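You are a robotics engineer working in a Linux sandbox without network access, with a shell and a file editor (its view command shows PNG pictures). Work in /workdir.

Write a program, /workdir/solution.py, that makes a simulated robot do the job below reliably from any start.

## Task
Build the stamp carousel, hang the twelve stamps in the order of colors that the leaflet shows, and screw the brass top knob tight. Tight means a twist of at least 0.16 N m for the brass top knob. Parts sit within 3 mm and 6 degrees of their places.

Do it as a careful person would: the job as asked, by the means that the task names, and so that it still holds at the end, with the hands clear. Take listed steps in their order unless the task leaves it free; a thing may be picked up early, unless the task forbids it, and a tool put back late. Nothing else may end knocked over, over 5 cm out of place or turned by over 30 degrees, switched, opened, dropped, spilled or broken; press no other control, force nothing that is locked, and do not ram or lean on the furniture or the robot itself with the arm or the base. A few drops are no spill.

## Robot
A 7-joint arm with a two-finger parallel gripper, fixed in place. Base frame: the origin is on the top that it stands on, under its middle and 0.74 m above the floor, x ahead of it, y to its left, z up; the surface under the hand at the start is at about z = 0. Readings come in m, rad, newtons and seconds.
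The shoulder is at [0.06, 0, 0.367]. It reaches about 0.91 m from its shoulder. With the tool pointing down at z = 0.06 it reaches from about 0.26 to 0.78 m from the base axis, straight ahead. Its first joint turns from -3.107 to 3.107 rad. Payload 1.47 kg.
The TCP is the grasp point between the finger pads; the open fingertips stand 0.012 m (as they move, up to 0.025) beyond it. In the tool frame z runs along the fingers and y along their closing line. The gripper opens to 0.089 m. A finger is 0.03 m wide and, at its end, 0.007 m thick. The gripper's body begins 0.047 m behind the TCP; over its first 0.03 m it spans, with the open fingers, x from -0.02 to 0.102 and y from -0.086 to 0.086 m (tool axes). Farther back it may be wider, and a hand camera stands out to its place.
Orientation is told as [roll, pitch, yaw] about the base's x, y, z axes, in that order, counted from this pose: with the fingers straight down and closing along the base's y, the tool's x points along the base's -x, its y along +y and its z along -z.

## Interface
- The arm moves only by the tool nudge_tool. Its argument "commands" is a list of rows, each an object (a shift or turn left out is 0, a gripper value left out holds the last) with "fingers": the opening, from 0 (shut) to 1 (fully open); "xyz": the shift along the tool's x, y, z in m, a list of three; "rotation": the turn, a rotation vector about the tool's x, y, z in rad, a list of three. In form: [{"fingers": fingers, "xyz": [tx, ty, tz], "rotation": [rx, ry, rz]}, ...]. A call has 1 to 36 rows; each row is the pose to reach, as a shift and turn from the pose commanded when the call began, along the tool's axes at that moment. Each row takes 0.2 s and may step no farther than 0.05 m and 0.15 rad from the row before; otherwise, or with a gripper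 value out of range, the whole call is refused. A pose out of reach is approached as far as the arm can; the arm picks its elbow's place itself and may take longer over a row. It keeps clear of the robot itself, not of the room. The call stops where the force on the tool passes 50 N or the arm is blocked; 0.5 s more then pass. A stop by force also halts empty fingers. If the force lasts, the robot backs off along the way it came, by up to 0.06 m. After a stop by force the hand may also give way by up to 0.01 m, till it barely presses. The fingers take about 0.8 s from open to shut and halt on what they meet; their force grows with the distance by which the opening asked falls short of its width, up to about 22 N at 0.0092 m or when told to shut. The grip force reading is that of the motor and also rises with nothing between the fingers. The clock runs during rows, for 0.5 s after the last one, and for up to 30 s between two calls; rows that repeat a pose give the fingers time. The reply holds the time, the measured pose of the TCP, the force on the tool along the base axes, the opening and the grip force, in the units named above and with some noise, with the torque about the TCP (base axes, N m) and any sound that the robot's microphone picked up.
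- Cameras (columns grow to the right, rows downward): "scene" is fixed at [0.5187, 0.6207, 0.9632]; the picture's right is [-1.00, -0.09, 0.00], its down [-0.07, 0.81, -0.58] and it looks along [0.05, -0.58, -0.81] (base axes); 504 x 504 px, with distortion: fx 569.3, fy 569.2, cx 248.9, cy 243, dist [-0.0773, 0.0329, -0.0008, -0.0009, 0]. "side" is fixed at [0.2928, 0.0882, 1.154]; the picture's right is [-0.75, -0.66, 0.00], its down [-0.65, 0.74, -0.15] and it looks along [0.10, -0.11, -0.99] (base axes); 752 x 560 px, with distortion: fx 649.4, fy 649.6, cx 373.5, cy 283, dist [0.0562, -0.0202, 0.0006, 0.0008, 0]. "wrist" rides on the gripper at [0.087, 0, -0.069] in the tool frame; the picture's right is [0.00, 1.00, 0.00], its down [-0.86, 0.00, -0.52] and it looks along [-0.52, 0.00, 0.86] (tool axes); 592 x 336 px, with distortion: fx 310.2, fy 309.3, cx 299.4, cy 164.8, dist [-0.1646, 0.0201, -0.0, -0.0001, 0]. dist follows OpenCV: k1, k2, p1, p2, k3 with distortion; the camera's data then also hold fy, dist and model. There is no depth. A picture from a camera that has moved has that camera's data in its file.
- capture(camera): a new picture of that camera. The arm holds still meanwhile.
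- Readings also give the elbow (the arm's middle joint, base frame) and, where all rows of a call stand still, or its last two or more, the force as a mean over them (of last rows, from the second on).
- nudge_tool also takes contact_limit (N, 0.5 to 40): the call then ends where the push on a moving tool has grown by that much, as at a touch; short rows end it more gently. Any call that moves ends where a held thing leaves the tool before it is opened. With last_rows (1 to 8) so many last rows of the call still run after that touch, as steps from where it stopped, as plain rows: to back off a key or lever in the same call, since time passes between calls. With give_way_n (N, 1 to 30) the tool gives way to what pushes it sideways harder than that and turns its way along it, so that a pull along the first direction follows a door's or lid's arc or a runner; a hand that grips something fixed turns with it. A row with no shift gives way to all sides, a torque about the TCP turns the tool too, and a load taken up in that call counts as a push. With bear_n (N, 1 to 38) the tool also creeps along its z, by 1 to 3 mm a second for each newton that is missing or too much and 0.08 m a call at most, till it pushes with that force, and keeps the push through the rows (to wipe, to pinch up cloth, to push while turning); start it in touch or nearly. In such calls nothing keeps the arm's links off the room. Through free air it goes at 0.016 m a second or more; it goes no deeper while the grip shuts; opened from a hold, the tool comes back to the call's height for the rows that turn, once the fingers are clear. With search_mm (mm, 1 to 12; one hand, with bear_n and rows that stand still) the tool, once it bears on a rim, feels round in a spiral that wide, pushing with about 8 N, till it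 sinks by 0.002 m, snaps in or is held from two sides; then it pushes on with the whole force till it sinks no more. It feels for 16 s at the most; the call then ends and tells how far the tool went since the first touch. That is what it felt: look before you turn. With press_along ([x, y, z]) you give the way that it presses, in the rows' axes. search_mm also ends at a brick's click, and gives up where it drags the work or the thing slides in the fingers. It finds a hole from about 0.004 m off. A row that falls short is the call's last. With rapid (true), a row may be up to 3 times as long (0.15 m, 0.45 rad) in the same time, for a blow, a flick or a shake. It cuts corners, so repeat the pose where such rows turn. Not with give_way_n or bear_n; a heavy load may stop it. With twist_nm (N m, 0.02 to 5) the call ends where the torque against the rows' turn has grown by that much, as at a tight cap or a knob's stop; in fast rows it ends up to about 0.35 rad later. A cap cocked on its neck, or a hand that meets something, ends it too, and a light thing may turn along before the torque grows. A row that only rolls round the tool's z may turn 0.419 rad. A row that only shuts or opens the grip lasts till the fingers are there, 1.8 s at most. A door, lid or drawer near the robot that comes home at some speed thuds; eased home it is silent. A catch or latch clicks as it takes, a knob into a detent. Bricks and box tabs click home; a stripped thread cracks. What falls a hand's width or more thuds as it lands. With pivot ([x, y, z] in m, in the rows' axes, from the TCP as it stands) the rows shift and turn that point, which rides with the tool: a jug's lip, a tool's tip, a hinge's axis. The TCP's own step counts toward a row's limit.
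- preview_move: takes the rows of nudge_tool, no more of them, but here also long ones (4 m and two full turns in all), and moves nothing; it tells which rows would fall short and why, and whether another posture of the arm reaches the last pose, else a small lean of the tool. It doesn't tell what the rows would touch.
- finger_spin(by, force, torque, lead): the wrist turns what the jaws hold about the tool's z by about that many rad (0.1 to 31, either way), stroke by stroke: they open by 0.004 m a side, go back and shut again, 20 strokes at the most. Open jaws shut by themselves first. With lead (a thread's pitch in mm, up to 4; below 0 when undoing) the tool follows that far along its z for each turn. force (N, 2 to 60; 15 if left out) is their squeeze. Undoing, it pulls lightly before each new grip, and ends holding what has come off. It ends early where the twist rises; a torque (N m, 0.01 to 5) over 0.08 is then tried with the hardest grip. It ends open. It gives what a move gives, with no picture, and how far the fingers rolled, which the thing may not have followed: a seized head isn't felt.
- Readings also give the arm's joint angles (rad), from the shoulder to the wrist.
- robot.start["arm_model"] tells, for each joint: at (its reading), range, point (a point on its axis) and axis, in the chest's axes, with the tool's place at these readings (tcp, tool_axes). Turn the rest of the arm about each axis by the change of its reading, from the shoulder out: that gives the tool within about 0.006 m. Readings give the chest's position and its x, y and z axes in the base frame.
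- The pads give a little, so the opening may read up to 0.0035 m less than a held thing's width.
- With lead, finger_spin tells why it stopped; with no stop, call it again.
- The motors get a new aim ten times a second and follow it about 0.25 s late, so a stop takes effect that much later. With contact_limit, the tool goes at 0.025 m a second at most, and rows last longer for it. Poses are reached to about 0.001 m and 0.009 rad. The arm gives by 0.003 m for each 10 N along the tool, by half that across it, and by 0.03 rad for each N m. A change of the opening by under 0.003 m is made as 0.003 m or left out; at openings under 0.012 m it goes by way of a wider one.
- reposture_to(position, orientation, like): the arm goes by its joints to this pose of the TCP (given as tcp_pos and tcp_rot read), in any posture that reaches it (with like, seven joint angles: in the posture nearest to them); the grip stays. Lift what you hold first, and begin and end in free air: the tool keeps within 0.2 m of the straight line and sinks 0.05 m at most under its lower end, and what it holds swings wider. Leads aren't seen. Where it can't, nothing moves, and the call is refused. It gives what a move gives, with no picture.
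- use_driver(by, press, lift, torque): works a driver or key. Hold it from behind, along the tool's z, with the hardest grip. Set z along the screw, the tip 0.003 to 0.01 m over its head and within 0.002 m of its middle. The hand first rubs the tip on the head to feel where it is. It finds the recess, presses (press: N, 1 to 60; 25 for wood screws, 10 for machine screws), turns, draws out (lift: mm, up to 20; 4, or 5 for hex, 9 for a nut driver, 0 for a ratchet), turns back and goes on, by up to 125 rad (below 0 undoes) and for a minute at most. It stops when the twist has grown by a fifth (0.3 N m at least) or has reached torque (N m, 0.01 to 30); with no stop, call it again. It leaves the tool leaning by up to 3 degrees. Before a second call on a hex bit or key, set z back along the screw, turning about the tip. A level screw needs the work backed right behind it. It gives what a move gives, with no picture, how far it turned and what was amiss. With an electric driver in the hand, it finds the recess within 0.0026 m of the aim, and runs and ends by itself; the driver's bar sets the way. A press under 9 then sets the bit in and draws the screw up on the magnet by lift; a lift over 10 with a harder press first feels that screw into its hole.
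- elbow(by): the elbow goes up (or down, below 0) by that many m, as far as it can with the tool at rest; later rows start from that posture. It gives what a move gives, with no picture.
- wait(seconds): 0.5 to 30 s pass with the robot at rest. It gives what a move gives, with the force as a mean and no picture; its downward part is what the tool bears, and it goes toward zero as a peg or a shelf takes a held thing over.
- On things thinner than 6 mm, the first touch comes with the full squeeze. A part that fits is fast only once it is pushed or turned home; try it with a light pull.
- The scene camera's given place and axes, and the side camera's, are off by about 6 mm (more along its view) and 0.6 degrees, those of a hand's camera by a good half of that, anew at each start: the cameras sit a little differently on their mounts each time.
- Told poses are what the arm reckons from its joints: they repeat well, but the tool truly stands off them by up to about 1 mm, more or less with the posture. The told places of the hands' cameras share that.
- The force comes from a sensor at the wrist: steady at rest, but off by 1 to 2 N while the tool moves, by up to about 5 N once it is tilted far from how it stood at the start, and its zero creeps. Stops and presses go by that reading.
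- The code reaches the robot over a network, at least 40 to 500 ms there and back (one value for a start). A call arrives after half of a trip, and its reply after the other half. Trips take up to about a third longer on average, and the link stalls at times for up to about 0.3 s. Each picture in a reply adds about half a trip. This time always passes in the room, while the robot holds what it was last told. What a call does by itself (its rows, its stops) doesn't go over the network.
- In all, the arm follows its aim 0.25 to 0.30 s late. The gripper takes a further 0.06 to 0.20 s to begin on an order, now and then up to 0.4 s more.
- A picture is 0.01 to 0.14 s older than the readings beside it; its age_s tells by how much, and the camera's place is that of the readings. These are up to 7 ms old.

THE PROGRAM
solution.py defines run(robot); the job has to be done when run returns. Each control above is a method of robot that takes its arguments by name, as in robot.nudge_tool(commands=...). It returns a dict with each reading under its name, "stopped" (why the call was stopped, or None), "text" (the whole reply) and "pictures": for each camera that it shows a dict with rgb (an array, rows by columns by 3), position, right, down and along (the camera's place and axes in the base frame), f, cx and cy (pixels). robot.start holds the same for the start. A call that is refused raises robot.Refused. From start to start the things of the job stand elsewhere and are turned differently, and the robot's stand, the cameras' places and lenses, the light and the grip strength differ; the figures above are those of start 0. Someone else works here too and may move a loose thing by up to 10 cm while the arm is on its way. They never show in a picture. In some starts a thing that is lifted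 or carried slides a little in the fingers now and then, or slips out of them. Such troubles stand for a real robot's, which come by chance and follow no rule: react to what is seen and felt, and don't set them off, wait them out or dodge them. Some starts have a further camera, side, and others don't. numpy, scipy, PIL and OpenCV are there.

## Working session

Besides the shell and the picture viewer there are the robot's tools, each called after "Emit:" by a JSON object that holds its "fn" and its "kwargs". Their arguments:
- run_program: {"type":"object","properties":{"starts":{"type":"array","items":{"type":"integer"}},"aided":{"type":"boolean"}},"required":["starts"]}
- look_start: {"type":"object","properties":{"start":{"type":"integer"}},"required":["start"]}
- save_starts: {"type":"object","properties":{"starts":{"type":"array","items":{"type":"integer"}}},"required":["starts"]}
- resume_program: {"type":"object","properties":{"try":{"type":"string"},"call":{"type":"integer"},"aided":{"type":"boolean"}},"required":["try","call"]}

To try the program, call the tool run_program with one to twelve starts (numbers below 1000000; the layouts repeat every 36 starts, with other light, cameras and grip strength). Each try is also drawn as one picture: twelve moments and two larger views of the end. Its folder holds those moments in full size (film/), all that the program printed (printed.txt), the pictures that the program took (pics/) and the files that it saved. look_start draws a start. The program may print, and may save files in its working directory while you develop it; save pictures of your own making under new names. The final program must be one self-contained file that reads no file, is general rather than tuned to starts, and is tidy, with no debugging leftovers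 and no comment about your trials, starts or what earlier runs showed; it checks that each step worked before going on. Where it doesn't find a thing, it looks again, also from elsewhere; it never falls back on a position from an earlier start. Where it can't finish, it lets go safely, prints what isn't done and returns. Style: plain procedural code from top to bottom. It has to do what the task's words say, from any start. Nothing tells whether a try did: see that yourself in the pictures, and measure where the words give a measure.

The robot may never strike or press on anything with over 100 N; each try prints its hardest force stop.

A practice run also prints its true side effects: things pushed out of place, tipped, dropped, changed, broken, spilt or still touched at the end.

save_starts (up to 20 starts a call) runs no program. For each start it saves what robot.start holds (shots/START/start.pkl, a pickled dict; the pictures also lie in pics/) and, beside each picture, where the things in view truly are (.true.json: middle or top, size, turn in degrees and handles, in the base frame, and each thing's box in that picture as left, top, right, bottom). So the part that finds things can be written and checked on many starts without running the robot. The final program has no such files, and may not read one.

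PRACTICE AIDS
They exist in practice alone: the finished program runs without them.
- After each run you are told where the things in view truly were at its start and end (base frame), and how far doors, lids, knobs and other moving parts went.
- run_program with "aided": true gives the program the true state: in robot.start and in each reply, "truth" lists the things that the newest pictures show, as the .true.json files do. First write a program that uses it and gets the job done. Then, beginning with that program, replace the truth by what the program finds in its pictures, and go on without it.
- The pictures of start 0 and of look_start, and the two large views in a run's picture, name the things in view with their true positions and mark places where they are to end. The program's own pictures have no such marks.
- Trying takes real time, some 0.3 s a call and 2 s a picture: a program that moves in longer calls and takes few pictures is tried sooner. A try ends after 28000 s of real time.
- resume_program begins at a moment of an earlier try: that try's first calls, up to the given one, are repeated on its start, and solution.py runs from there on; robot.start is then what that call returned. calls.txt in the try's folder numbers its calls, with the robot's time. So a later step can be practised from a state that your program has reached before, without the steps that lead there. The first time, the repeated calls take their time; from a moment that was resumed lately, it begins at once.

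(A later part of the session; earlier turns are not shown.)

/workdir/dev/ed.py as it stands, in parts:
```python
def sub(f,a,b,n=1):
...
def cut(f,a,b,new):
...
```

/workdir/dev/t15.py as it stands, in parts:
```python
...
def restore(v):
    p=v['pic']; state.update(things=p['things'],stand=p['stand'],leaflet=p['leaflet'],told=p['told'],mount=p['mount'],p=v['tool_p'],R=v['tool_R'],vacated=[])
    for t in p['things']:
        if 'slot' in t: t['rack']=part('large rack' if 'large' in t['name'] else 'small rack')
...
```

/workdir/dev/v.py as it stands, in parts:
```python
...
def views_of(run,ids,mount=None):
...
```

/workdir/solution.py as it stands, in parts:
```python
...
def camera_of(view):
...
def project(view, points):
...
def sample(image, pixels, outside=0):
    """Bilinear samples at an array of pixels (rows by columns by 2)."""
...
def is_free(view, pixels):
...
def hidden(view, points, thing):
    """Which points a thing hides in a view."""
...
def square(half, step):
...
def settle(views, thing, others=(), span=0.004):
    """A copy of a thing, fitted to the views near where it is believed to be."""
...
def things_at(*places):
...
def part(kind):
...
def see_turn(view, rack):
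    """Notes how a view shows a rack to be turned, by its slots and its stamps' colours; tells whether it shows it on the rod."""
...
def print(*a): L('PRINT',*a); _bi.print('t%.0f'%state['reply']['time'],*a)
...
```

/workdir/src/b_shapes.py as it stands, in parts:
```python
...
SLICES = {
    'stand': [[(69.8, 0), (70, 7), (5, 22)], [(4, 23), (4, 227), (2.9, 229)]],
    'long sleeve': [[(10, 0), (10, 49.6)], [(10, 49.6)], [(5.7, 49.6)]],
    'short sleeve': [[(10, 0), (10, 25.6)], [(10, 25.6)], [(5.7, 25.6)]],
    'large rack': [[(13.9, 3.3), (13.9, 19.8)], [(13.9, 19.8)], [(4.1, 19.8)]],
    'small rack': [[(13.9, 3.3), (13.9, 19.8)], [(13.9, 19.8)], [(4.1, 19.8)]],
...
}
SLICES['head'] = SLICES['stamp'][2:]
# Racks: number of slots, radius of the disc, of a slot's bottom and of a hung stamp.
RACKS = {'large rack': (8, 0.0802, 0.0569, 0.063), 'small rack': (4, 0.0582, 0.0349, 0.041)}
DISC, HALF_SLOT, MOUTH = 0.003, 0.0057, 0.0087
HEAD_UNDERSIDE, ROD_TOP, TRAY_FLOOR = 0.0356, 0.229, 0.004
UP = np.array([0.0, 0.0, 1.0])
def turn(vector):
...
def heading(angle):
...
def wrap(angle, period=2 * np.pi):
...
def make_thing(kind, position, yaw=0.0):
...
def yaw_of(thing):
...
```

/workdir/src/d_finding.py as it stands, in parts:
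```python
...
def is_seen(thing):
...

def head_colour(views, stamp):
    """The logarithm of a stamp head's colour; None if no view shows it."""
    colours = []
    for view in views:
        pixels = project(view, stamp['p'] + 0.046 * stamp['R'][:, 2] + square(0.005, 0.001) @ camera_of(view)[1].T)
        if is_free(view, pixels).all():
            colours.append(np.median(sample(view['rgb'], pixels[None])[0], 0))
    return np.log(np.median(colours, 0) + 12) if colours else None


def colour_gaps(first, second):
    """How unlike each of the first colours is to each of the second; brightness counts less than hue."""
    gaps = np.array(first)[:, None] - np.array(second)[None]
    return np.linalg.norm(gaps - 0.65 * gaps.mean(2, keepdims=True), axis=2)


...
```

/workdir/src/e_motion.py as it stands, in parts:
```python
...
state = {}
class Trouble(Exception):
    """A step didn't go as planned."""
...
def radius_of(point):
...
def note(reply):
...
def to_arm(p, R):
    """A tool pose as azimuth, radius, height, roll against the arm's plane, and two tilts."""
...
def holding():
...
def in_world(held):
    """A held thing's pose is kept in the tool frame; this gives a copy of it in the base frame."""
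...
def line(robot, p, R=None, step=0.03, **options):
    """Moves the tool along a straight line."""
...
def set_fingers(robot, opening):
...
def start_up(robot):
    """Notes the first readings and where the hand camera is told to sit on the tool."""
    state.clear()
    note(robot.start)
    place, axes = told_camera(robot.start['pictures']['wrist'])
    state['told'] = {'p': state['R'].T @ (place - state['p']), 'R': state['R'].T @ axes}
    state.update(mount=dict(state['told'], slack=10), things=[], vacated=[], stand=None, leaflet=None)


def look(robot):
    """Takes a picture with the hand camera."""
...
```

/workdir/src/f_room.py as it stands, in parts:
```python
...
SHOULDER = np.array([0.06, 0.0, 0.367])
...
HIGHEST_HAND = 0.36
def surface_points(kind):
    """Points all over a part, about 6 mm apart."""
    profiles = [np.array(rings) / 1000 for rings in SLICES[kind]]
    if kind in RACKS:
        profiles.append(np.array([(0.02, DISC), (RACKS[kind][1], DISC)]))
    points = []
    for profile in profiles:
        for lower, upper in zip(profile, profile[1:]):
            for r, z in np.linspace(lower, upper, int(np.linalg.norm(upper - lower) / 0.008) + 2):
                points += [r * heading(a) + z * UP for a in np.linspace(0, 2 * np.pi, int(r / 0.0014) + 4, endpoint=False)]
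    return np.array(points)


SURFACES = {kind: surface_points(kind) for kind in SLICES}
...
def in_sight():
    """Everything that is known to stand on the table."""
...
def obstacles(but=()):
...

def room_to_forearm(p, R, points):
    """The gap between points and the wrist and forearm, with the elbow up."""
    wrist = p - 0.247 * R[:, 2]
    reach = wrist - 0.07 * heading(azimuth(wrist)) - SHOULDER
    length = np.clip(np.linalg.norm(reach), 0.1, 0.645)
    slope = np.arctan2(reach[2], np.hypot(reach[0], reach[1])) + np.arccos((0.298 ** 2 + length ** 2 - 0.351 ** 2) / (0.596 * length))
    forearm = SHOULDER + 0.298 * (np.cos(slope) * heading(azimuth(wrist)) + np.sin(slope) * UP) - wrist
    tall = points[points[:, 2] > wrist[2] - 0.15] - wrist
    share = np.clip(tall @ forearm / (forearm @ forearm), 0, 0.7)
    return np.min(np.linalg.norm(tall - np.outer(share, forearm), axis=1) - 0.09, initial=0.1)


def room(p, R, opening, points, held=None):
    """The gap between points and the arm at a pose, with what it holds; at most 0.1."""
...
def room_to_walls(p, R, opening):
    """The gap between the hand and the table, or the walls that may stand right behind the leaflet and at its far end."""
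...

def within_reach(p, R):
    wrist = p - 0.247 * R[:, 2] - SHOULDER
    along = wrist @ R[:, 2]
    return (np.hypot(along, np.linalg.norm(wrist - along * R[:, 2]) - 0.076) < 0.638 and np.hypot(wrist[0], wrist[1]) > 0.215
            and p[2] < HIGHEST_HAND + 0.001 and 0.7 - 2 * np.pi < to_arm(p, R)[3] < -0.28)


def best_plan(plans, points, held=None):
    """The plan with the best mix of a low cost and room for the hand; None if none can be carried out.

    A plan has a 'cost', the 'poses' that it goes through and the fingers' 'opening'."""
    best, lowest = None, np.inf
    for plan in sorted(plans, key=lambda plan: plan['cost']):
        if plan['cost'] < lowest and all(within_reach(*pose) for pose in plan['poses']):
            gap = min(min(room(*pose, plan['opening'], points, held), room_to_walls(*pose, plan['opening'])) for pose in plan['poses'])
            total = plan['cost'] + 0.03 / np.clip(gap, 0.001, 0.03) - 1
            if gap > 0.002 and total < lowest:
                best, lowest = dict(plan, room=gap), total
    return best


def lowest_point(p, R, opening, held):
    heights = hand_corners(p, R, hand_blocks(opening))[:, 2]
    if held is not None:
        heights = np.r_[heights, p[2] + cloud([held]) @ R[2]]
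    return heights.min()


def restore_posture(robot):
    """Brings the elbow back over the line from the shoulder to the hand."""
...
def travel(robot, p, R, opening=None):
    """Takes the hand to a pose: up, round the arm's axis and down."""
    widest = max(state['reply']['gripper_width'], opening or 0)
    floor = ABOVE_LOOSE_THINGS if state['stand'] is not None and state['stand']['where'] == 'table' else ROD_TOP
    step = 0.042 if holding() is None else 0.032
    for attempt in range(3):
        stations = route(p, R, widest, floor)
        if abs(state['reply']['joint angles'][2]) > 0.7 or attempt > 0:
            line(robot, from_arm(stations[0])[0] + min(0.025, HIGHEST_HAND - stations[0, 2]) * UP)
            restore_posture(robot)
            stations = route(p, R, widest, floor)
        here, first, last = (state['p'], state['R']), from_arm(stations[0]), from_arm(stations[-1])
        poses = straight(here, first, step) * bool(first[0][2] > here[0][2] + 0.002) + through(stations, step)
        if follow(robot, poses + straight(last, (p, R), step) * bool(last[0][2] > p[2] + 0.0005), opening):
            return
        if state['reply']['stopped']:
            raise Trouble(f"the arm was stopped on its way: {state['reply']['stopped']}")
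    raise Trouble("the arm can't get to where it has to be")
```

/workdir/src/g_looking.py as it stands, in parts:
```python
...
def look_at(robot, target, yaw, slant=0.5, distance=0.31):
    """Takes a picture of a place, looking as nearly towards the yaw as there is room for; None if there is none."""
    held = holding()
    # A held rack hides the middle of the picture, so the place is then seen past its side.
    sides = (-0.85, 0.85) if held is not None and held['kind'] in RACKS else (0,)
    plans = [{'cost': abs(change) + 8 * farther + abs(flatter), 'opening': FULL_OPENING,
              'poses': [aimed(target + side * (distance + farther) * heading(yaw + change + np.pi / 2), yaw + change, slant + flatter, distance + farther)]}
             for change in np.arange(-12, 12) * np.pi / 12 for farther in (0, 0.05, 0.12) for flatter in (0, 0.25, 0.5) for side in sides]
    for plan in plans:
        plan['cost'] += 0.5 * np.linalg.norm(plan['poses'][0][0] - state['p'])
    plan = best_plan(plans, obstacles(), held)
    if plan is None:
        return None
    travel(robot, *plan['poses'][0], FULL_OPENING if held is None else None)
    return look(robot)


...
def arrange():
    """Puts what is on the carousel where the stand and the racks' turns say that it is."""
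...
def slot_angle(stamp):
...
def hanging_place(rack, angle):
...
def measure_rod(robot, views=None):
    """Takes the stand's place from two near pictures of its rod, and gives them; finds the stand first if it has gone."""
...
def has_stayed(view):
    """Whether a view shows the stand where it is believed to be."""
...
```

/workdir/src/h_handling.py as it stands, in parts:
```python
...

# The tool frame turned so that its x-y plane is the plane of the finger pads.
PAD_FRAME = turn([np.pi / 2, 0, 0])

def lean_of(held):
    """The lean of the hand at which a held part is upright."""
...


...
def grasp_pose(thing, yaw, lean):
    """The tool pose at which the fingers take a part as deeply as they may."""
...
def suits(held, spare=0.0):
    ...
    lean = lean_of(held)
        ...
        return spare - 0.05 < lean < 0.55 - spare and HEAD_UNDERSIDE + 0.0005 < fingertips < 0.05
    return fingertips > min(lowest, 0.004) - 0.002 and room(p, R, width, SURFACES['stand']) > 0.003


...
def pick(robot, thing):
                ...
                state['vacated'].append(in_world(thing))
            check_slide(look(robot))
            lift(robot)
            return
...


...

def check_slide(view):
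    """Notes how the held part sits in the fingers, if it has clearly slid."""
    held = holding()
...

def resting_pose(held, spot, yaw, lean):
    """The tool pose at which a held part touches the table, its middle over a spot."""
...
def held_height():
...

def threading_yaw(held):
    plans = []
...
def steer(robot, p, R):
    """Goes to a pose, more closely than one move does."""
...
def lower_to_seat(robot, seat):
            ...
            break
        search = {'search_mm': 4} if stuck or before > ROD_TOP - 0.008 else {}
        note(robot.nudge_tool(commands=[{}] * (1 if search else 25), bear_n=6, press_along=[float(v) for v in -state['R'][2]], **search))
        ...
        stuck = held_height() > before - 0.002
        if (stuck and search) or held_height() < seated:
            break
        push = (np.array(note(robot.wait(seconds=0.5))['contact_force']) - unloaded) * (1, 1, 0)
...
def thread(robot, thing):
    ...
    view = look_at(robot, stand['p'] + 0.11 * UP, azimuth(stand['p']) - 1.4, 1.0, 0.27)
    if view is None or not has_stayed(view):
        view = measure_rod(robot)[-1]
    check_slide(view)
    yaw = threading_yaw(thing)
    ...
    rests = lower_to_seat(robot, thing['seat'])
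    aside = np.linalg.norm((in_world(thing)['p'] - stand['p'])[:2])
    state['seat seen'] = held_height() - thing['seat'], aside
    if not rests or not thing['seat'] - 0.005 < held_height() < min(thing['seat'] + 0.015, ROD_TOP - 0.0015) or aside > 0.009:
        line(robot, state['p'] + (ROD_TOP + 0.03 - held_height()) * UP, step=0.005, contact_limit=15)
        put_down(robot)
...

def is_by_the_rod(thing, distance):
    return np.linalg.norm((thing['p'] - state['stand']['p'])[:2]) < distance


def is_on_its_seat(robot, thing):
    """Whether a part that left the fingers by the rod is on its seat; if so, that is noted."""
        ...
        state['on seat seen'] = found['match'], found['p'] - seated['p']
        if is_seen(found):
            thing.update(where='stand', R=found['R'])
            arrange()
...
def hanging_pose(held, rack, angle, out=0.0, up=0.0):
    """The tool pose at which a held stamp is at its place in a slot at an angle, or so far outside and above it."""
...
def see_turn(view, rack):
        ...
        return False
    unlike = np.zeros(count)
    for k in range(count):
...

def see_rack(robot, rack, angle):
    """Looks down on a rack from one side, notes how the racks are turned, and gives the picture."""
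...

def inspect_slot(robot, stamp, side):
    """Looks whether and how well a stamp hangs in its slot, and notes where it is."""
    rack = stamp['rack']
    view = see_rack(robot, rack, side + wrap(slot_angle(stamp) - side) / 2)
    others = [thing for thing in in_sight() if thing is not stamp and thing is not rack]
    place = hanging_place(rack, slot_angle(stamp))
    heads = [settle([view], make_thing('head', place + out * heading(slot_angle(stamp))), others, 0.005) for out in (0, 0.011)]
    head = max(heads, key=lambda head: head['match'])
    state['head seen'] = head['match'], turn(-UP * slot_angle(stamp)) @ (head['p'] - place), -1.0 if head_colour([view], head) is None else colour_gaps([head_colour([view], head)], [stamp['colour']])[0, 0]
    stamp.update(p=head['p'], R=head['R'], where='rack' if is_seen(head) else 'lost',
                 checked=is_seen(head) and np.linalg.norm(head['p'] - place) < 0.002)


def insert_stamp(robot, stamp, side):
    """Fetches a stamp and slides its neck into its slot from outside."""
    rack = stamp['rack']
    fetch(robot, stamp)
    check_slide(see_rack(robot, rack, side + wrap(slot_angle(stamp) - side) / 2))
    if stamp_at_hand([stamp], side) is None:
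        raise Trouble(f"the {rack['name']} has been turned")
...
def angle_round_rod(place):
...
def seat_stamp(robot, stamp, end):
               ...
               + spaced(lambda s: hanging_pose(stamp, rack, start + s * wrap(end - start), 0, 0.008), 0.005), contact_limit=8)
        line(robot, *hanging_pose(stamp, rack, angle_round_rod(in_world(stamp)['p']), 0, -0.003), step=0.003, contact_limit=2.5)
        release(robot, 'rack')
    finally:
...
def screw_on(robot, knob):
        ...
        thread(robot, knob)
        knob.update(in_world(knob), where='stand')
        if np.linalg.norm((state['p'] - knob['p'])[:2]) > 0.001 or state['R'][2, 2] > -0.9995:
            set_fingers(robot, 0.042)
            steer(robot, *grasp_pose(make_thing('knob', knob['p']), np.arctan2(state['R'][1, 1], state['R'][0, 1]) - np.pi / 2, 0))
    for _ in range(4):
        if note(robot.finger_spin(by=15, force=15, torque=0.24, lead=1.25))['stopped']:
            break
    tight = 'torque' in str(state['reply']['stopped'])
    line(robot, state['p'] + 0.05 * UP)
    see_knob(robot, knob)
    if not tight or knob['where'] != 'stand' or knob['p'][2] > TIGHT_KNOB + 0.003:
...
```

```bash
cd /workdir; cp -r src dev/src_015; cat > mk.sh <<'E'
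#!/bin/bash
# usage: mk.sh [final | experiment.py]
cd /workdir
if [ "$1" = final ]; then cat src/*.py | grep -v " seen'\] = " > solution.py; else cat src/*.py $1 dev/dbg.py > solution.py; fi
python -m py_compile solution.py && wc -l solution.py
E
cd dev; cat > p1.py <<'E'
from ed import *
sub('src/b_shapes.py',"SLICES['head'] = SLICES['stamp'][2:]\n","SLICES.update(foot=SLICES['stamp'][:1], head=SLICES['stamp'][2:])\n")
sub('src/b_shapes.py',"(8, 0.0802, 0.0569, 0.063), 'small rack': (4, 0.0582, 0.0349, 0.041)","(8, 0.0802, 0.0569, 0.0621), 'small rack': (4, 0.0582, 0.0349, 0.0401)")
cut('src/d_finding.py',"def head_colour","def colour_gaps",'''def head_colour(views, stamp, others=()):
    """The logarithm of a stamp head's colour; None if no view shows it clear of the other things."""
    colours = []
    for view in views:
        points = stamp['p'] + 0.046 * stamp['R'][:, 2] + square(0.005, 0.001) @ camera_of(view)[1].T
        pixels = project(view, points)
        if is_free(view, pixels).all() and not any(hidden(view, points, other).any() for other in others):
            colours.append(np.median(sample(view['rgb'], pixels[None])[0], 0))
    return np.log(np.median(colours, 0) + 12) if colours else None


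''')
sub('src/e_motion.py',"things=[], vacated=[], stand=None","things=[], vacated=[], blocked=[], stand=None")
sub('src/f_room.py',"profiles.append(np.array([(0.02, DISC), (RACKS[kind][1], DISC)]))","profiles.append(np.array([(0.02, DISC), (RACKS[kind][1], DISC), (RACKS[kind][1], 0)]))")
sub('src/f_room.py','''def room_to_forearm(p, R, points):
    """The gap between points and the wrist and forearm, with the elbow up."""
    wrist = p - 0.247 * R[:, 2]
''','''def wrist_at(p, R):
    return p - 0.247 * R[:, 2]


def room_to_forearm(p, R, points):
    """The gap between points and the wrist and forearm, with the elbow up."""
    wrist = wrist_at(p, R)
''')
cut('src/f_room.py',"def within_reach","def lowest_point",'''def within_reach(p, R):
    wrist = wrist_at(p, R) - SHOULDER
    along = wrist @ R[:, 2]
    return (np.hypot(along, np.linalg.norm(wrist - along * R[:, 2]) - 0.076) < 0.638 and np.hypot(wrist[0], wrist[1]) > 0.215
            and p[2] < HIGHEST_HAND + 0.001 and 0.7 - 2 * np.pi < to_arm(p, R)[3] < -0.28
            and all(np.linalg.norm(wrist_at(p, R) - place) > 0.05 for place in state['blocked']))


def cramp(p, R):
    """By how much the wrist is so near over the shoulder that the elbow has to swing out behind the robot."""
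    wrist = wrist_at(p, R)
    return max(0.215 + 0.35 * (wrist[2] - 0.33) - radius_of(wrist), 0)


def best_plan(plans, points, held=None):
    """The plan with the best mix of a low cost and room for the arm; None if none can be carried out.

    A plan has a 'cost', the 'poses' that it goes through and the fingers' 'opening'."""
    best, lowest = None, np.inf
    for plan in sorted(plans, key=lambda plan: plan['cost']):
        if plan['cost'] < lowest and all(within_reach(*pose) for pose in plan['poses']):
            gap = min(min(room(*pose, plan['opening'], points, held), room_to_walls(*pose, plan['opening'])) for pose in plan['poses'])
            total = plan['cost'] + 0.03 / np.clip(gap, 0.001, 0.03) - 1 + 50 * max(cramp(*pose) for pose in plan['poses'])
            if gap > 0.002 and total < lowest:
                best, lowest = dict(plan, room=gap), total
    return best


''')
sub('src/f_room.py','''        if state['reply']['stopped']:
            raise Trouble(f"the arm was stopped on its way: {state['reply']['stopped']}")
    raise Trouble("the arm can't get to where it has to be")
''','''        if state['reply']['stopped']:
            break
    state['blocked'] = state['blocked'][-2:] + [wrist_at(p, R)]
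    raise Trouble(f"the arm didn't get to where it has to be ({state['reply']['stopped'] or 'out of reach'})")
''')
sub('src/g_looking.py',"    plan = best_plan(plans, obstacles(), held)\n    if plan is None:\n        return None","    plan = best_plan([plan for plan in plans if cramp(*plan['poses'][0]) == 0], obstacles(), held)\n    if plan is None:\n        return None")
h='src/h_handling.py'
cut(h,"# The tool frame turned","def lean_of","")
sub(h,"room(p, R, width, SURFACES['stand']) > 0.003","room(p, R, width, SURFACES['stand']) > 0.0015 + 0.02 * spare")
sub(h,"            check_slide(look(robot))\n","")
cut(h,"def check_slide","def resting_pose","")
sub(h,"    check_slide(view)\n","")
sub(h,'''    if view is None or not has_stayed(view):
        view = measure_rod(robot)[-1]
''','''    if view is None or not has_stayed(view):
        measure_rod(robot)
''')
sub(h,"    check_slide(see_rack(robot, rack, side + wrap(slot_angle(stamp) - side) / 2))\n","    see_rack(robot, rack, side + wrap(slot_angle(stamp) - side) / 2)\n")
sub(h,"search = {'search_mm': 4} if stuck or before > ROD_TOP - 0.008 else {}","search = {'search_mm': 4} if stuck else {}")
sub(h,"        if (stuck and search) or held_height() < seated:\n","        if (stuck and search) or held_height() < seated or not is_by_the_rod(in_world(holding()), 0.009):\n")
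cut(h,"def is_by_the_rod","def is_on_its_seat","")
sub(h,"def threading_yaw",'''def is_by_the_rod(thing, distance):
    return np.linalg.norm((thing['p'] - state['stand']['p'])[:2]) < distance


def threading_yaw''')
sub(h,'''    aside = np.linalg.norm((in_world(thing)['p'] - stand['p'])[:2])
    state['seat seen'] = held_height() - thing['seat'], aside
    if not rests or not thing['seat'] - 0.005 < held_height() < min(thing['seat'] + 0.015, ROD_TOP - 0.0015) or aside > 0.009:
''','''    state['seat seen'] = held_height() - thing['seat'], in_world(thing)['p'] - stand['p']
    if not (rests and is_by_the_rod(in_world(thing), 0.009) and thing['seat'] - 0.005 < held_height() < min(thing['seat'] + 0.015, ROD_TOP - 0.0015)):
''')
sub(h,"        if is_seen(found):\n            thing.update(where='stand', R=found['R'])","        if found['match'] > 0.32:\n            thing.update(where='stand', R=found['R'])")
cut(h,"    unlike = np.zeros(count)","def see_rack",'''    likeness = np.zeros(count)
    for k in range(count):
        colour = head_colour([view], make_thing('stamp', hanging_place(rack, yaw_of(found) + k * pitch)), others)
        for stamp in hung if colour is not None else ():
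            likeness[k - stamp['slot']] += max(0.35 - colour_gaps([colour], [stamp['colour']])[0, 0], -0.25)
    state[rack['kind'] + ' colours seen'] = len(hung), likeness[0], likeness[1:].max()
    slots_on = np.argmax(likeness) if likeness[0] < -0.1 and likeness.max() > 0.15 else 0
    rack['R'] = turn(UP * (yaw_of(found) + slots_on * pitch))
    arrange()
    return True


''')
cut(h,"def inspect_slot","def insert_stamp",'''def inspect_slot(robot, stamp, side):
    """Looks whether a stamp hangs in its slot, and hangs straight, clear of the studs at the mouth; notes where it is."""
    rack = stamp['rack']
    view = see_rack(robot, rack, side + wrap(slot_angle(stamp) - side) / 2)
    others = [thing for thing in in_sight() if thing is not stamp]
    place, outward = hanging_place(rack, slot_angle(stamp)), heading(slot_angle(stamp))
    heads = [settle([view], make_thing('head', place + out * outward), [t for t in others if t is not rack], 0.005) for out in (0, 0.011)]
    head = max(heads, key=lambda head: head['match'])
    foot = settle([view], dict(head, kind='foot'), others + [head], 0.006)
    askew = is_seen(foot) and (foot['p'] - head['p']) @ outward > 0.0007
    state['head seen'] = head['match'], turn(-UP * slot_angle(stamp)) @ (head['p'] - place), foot['match'], (foot['p'] - head['p']) @ outward
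    stamp.update(p=head['p'], R=head['R'], where='rack' if is_seen(head) else 'lost',
                 checked=is_seen(head) and np.linalg.norm(head['p'] - place) < 0.004 and not askew)


''')
sub(h,"        line(robot, *hanging_pose(stamp, rack, angle_round_rod(in_world(stamp)['p']), 0, -0.003), step=0.003, contact_limit=2.5)\n",
'''        middle = angle_round_rod(in_world(stamp)['p']) - np.clip(wrap(end - start), -0.01, 0.01)
        line(robot, *hanging_pose(stamp, rack, middle, 0, -0.003), step=0.003, contact_limit=2.5)
''')
sub(h,'''        knob.update(in_world(knob), where='stand')
        if np.linalg.norm((state['p'] - knob['p'])[:2]) > 0.001 or state['R'][2, 2] > -0.9995:
            set_fingers(robot, 0.042)
            steer(robot, *grasp_pose(make_thing('knob', knob['p']), np.arctan2(state['R'][1, 1], state['R'][0, 1]) - np.pi / 2, 0))
    for _ in range(4):
        if note(robot.finger_spin(by=15, force=15, torque=0.24, lead=1.25))['stopped']:
            break
''','''        knob.update(in_world(knob), where='stand')
        if np.linalg.norm((state['p'] - knob['p'])[:2]) > 0.001 or state['R'][2, 2] > -0.9995:
            set_fingers(robot, 0.042)
            on_top = make_thing('knob', [*state['stand']['p'][:2], knob['p'][2]])
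            steer(robot, *grasp_pose(on_top, np.arctan2(state['R'][1, 1], state['R'][0, 1]) - np.pi / 2, 0))
    # Weak fingers slip before they reach the higher twist; the lower one is still above what counts as tight.
    for torque in (0.24, 0.24, 0.24, 0.19):
        if note(robot.finger_spin(by=15, force=15, torque=torque, lead=1.25))['stopped']:
            break
''')
E
python p1.py; cd ..; sed -i 's/ check_slide / /' dev/dbg.py; ./mk.sh; sed -n '/^def hunt/,$p' src/g_looking.py | head -5
```

```text
1757 solution.py
def hunt(robot, thing):
    """Looks for a part that isn't where it was, standing or fallen: first there, then farther and farther round."""
    thing['where'] = 'lost'
    last = middle_of(thing) * (1, 1, 0)
    rings = [(0, 1), (0.2, 6), (0.42, 10)]
```

```bash
cd /workdir; cat > dev/names.py <<'E'
import ast,builtins,sys
src=open('/workdir/solution.py').read(); tree=ast.parse(src)
stored={n.id for n in ast.walk(tree) if isinstance(n,ast.Name) and isinstance(n.ctx,ast.Store)}|{n.name for n in ast.walk(tree) if isinstance(n,(ast.FunctionDef,ast.ClassDef))}|{a.arg for n in ast.walk(tree) if isinstance(n,ast.arguments) for a in n.args+[x for x in (n.vararg,n.kwarg) if x]}|{(a.asname or a.name) for n in ast.walk(tree) if isinstance(n,(ast.Import,ast.ImportFrom)) for a in n.names}|{n.name for n in ast.walk(tree) if isinstance(n,ast.ExceptHandler)}
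loaded={n.id for n in ast.walk(tree) if isinstance(n,ast.Name) and isinstance(n.ctx,ast.Load)}
print('undefined',loaded-stored-set(dir(builtins)))
top={n.name for n in tree.body if isinstance(n,ast.FunctionDef)}|{t.id for n in tree.body if isinstance(n,ast.Assign) for x in n.targets for t in ast.walk(x) if isinstance(t,ast.Name)}
print('unused',top-loaded)
E
python dev/names.py; sed -i 's/vacated=\[\])/vacated=[],blocked=[])/' dev/t15.py; cat > dev/t32.py <<'E'
from t15 import *
for run,pic,name in (('015_start24',30,None),('015_start4',69,None),('015_start5',42,None)):
    v=views_of(run,(pic,))[0]; restore(v); look_at=lambda *a:v; import v as V; V.look_at=look_at
    st=[t for t in things_at('rack') if not t['checked']][0]
    V.inspect_slot(None,st,slot_angle(st)); print(st['name'],st['checked'],state['head seen'],[state.get(k+' colours seen') for k in RACKS])
for run in ('015_start0','015_start3','015_start13','015_start4','015_start8'):
    out=[]
    for i in range(60,84):
        v=views_of(run,(i,))[0]
        if v['pic']['tag']=='see_rack':
            restore(v); r=part('small rack')
            if r['where']=='stand':
                y=yaw_of(r); ok=see_turn(v,r); out.append('%d:%d %s'%(i,round(wrap(yaw_of(r)-y)/1.57),np.round(state['small rack colours seen'][1:],2)))
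    print(run,*out)
E
cd dev; python t32.py
```

```text
undefined set()
unused set()
stamp for slot 5 of the large rack False (np.float32(0.89382863), array([0.0024, 0.0007, 0.    ]), np.float32(0.9752178), np.float64(0.0032635717856979505)) [(2, np.float64(0.45567359736861013), np.float64(-0.23418788846544597)), None]
stamp for slot 2 of the small rack False (np.float32(0.6859726), array([ 0.0008, -0.0006,  0.    ]), np.float32(0.78666794), np.float64(0.002726550065649494)) [(8, np.float64(1.2394221511742973), np.float64(-0.5351669465495481)), (1, np.float64(0.2872897539416369), np.float64(0.2506469951674638))]
stamp for slot 8 of the large rack True (np.float32(0.9044366), array([-0.0004, -0.0007,  0.    ]), np.float32(0.8615), np.float64(-0.0013700960992358649)) [(5, np.float64(1.199466182591774), np.float64(-0.5475051737186127)), (1, np.float64(0.2872897539416369), np.float64(0.2506469951674638))]
015_start0 79:0 [0. 0.] 82:0 [0. 0.] 83:0 [0.27 0.24]
015_start3 65:0 [0. 0.] 68:0 [0. 0.] 69:0 [ 0.32 -0.08] 72:0 [0.23 0.  ] 73:0 [ 0.5  -0.11] 76:0 [0.25 0.  ] 77:0 [0.27 0.04]
015_start13 71:0 [0. 0.] 74:0 [0. 0.] 75:0 [ 0.34 -0.05] 78:0 [0.21 0.  ] 79:0 [ 0.51 -0.09] 82:0 [0.27 0.27] 83:0 [0.28 0.08]
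015_start4 65:0 [0. 0.] 68:0 [0. 0.] 69:0 [0.29 0.25] 72:0 [0.33 0.23] 73:0 [0.56 0.17] 76:0 [0.22 0.19] 79:0 [0.25 0.33] 80:0 [0.31 0.24] 81:0 [-0.05  0.32]
015_start8 65:0 [0. 0.] 68:0 [0. 0.] 69:0 [ 0.33 -0.07] 72:0 [0.24 0.  ] 73:0 [ 0.54 -0.08] 76:0 [0.2  0.29] 77:0 [0.23 0.07] 78:0 [0.54 0.14] 79:0 [0.26 0.28] 80:0 [ 0.54 -0.11] 83:0 [0.22 0.  ]
```

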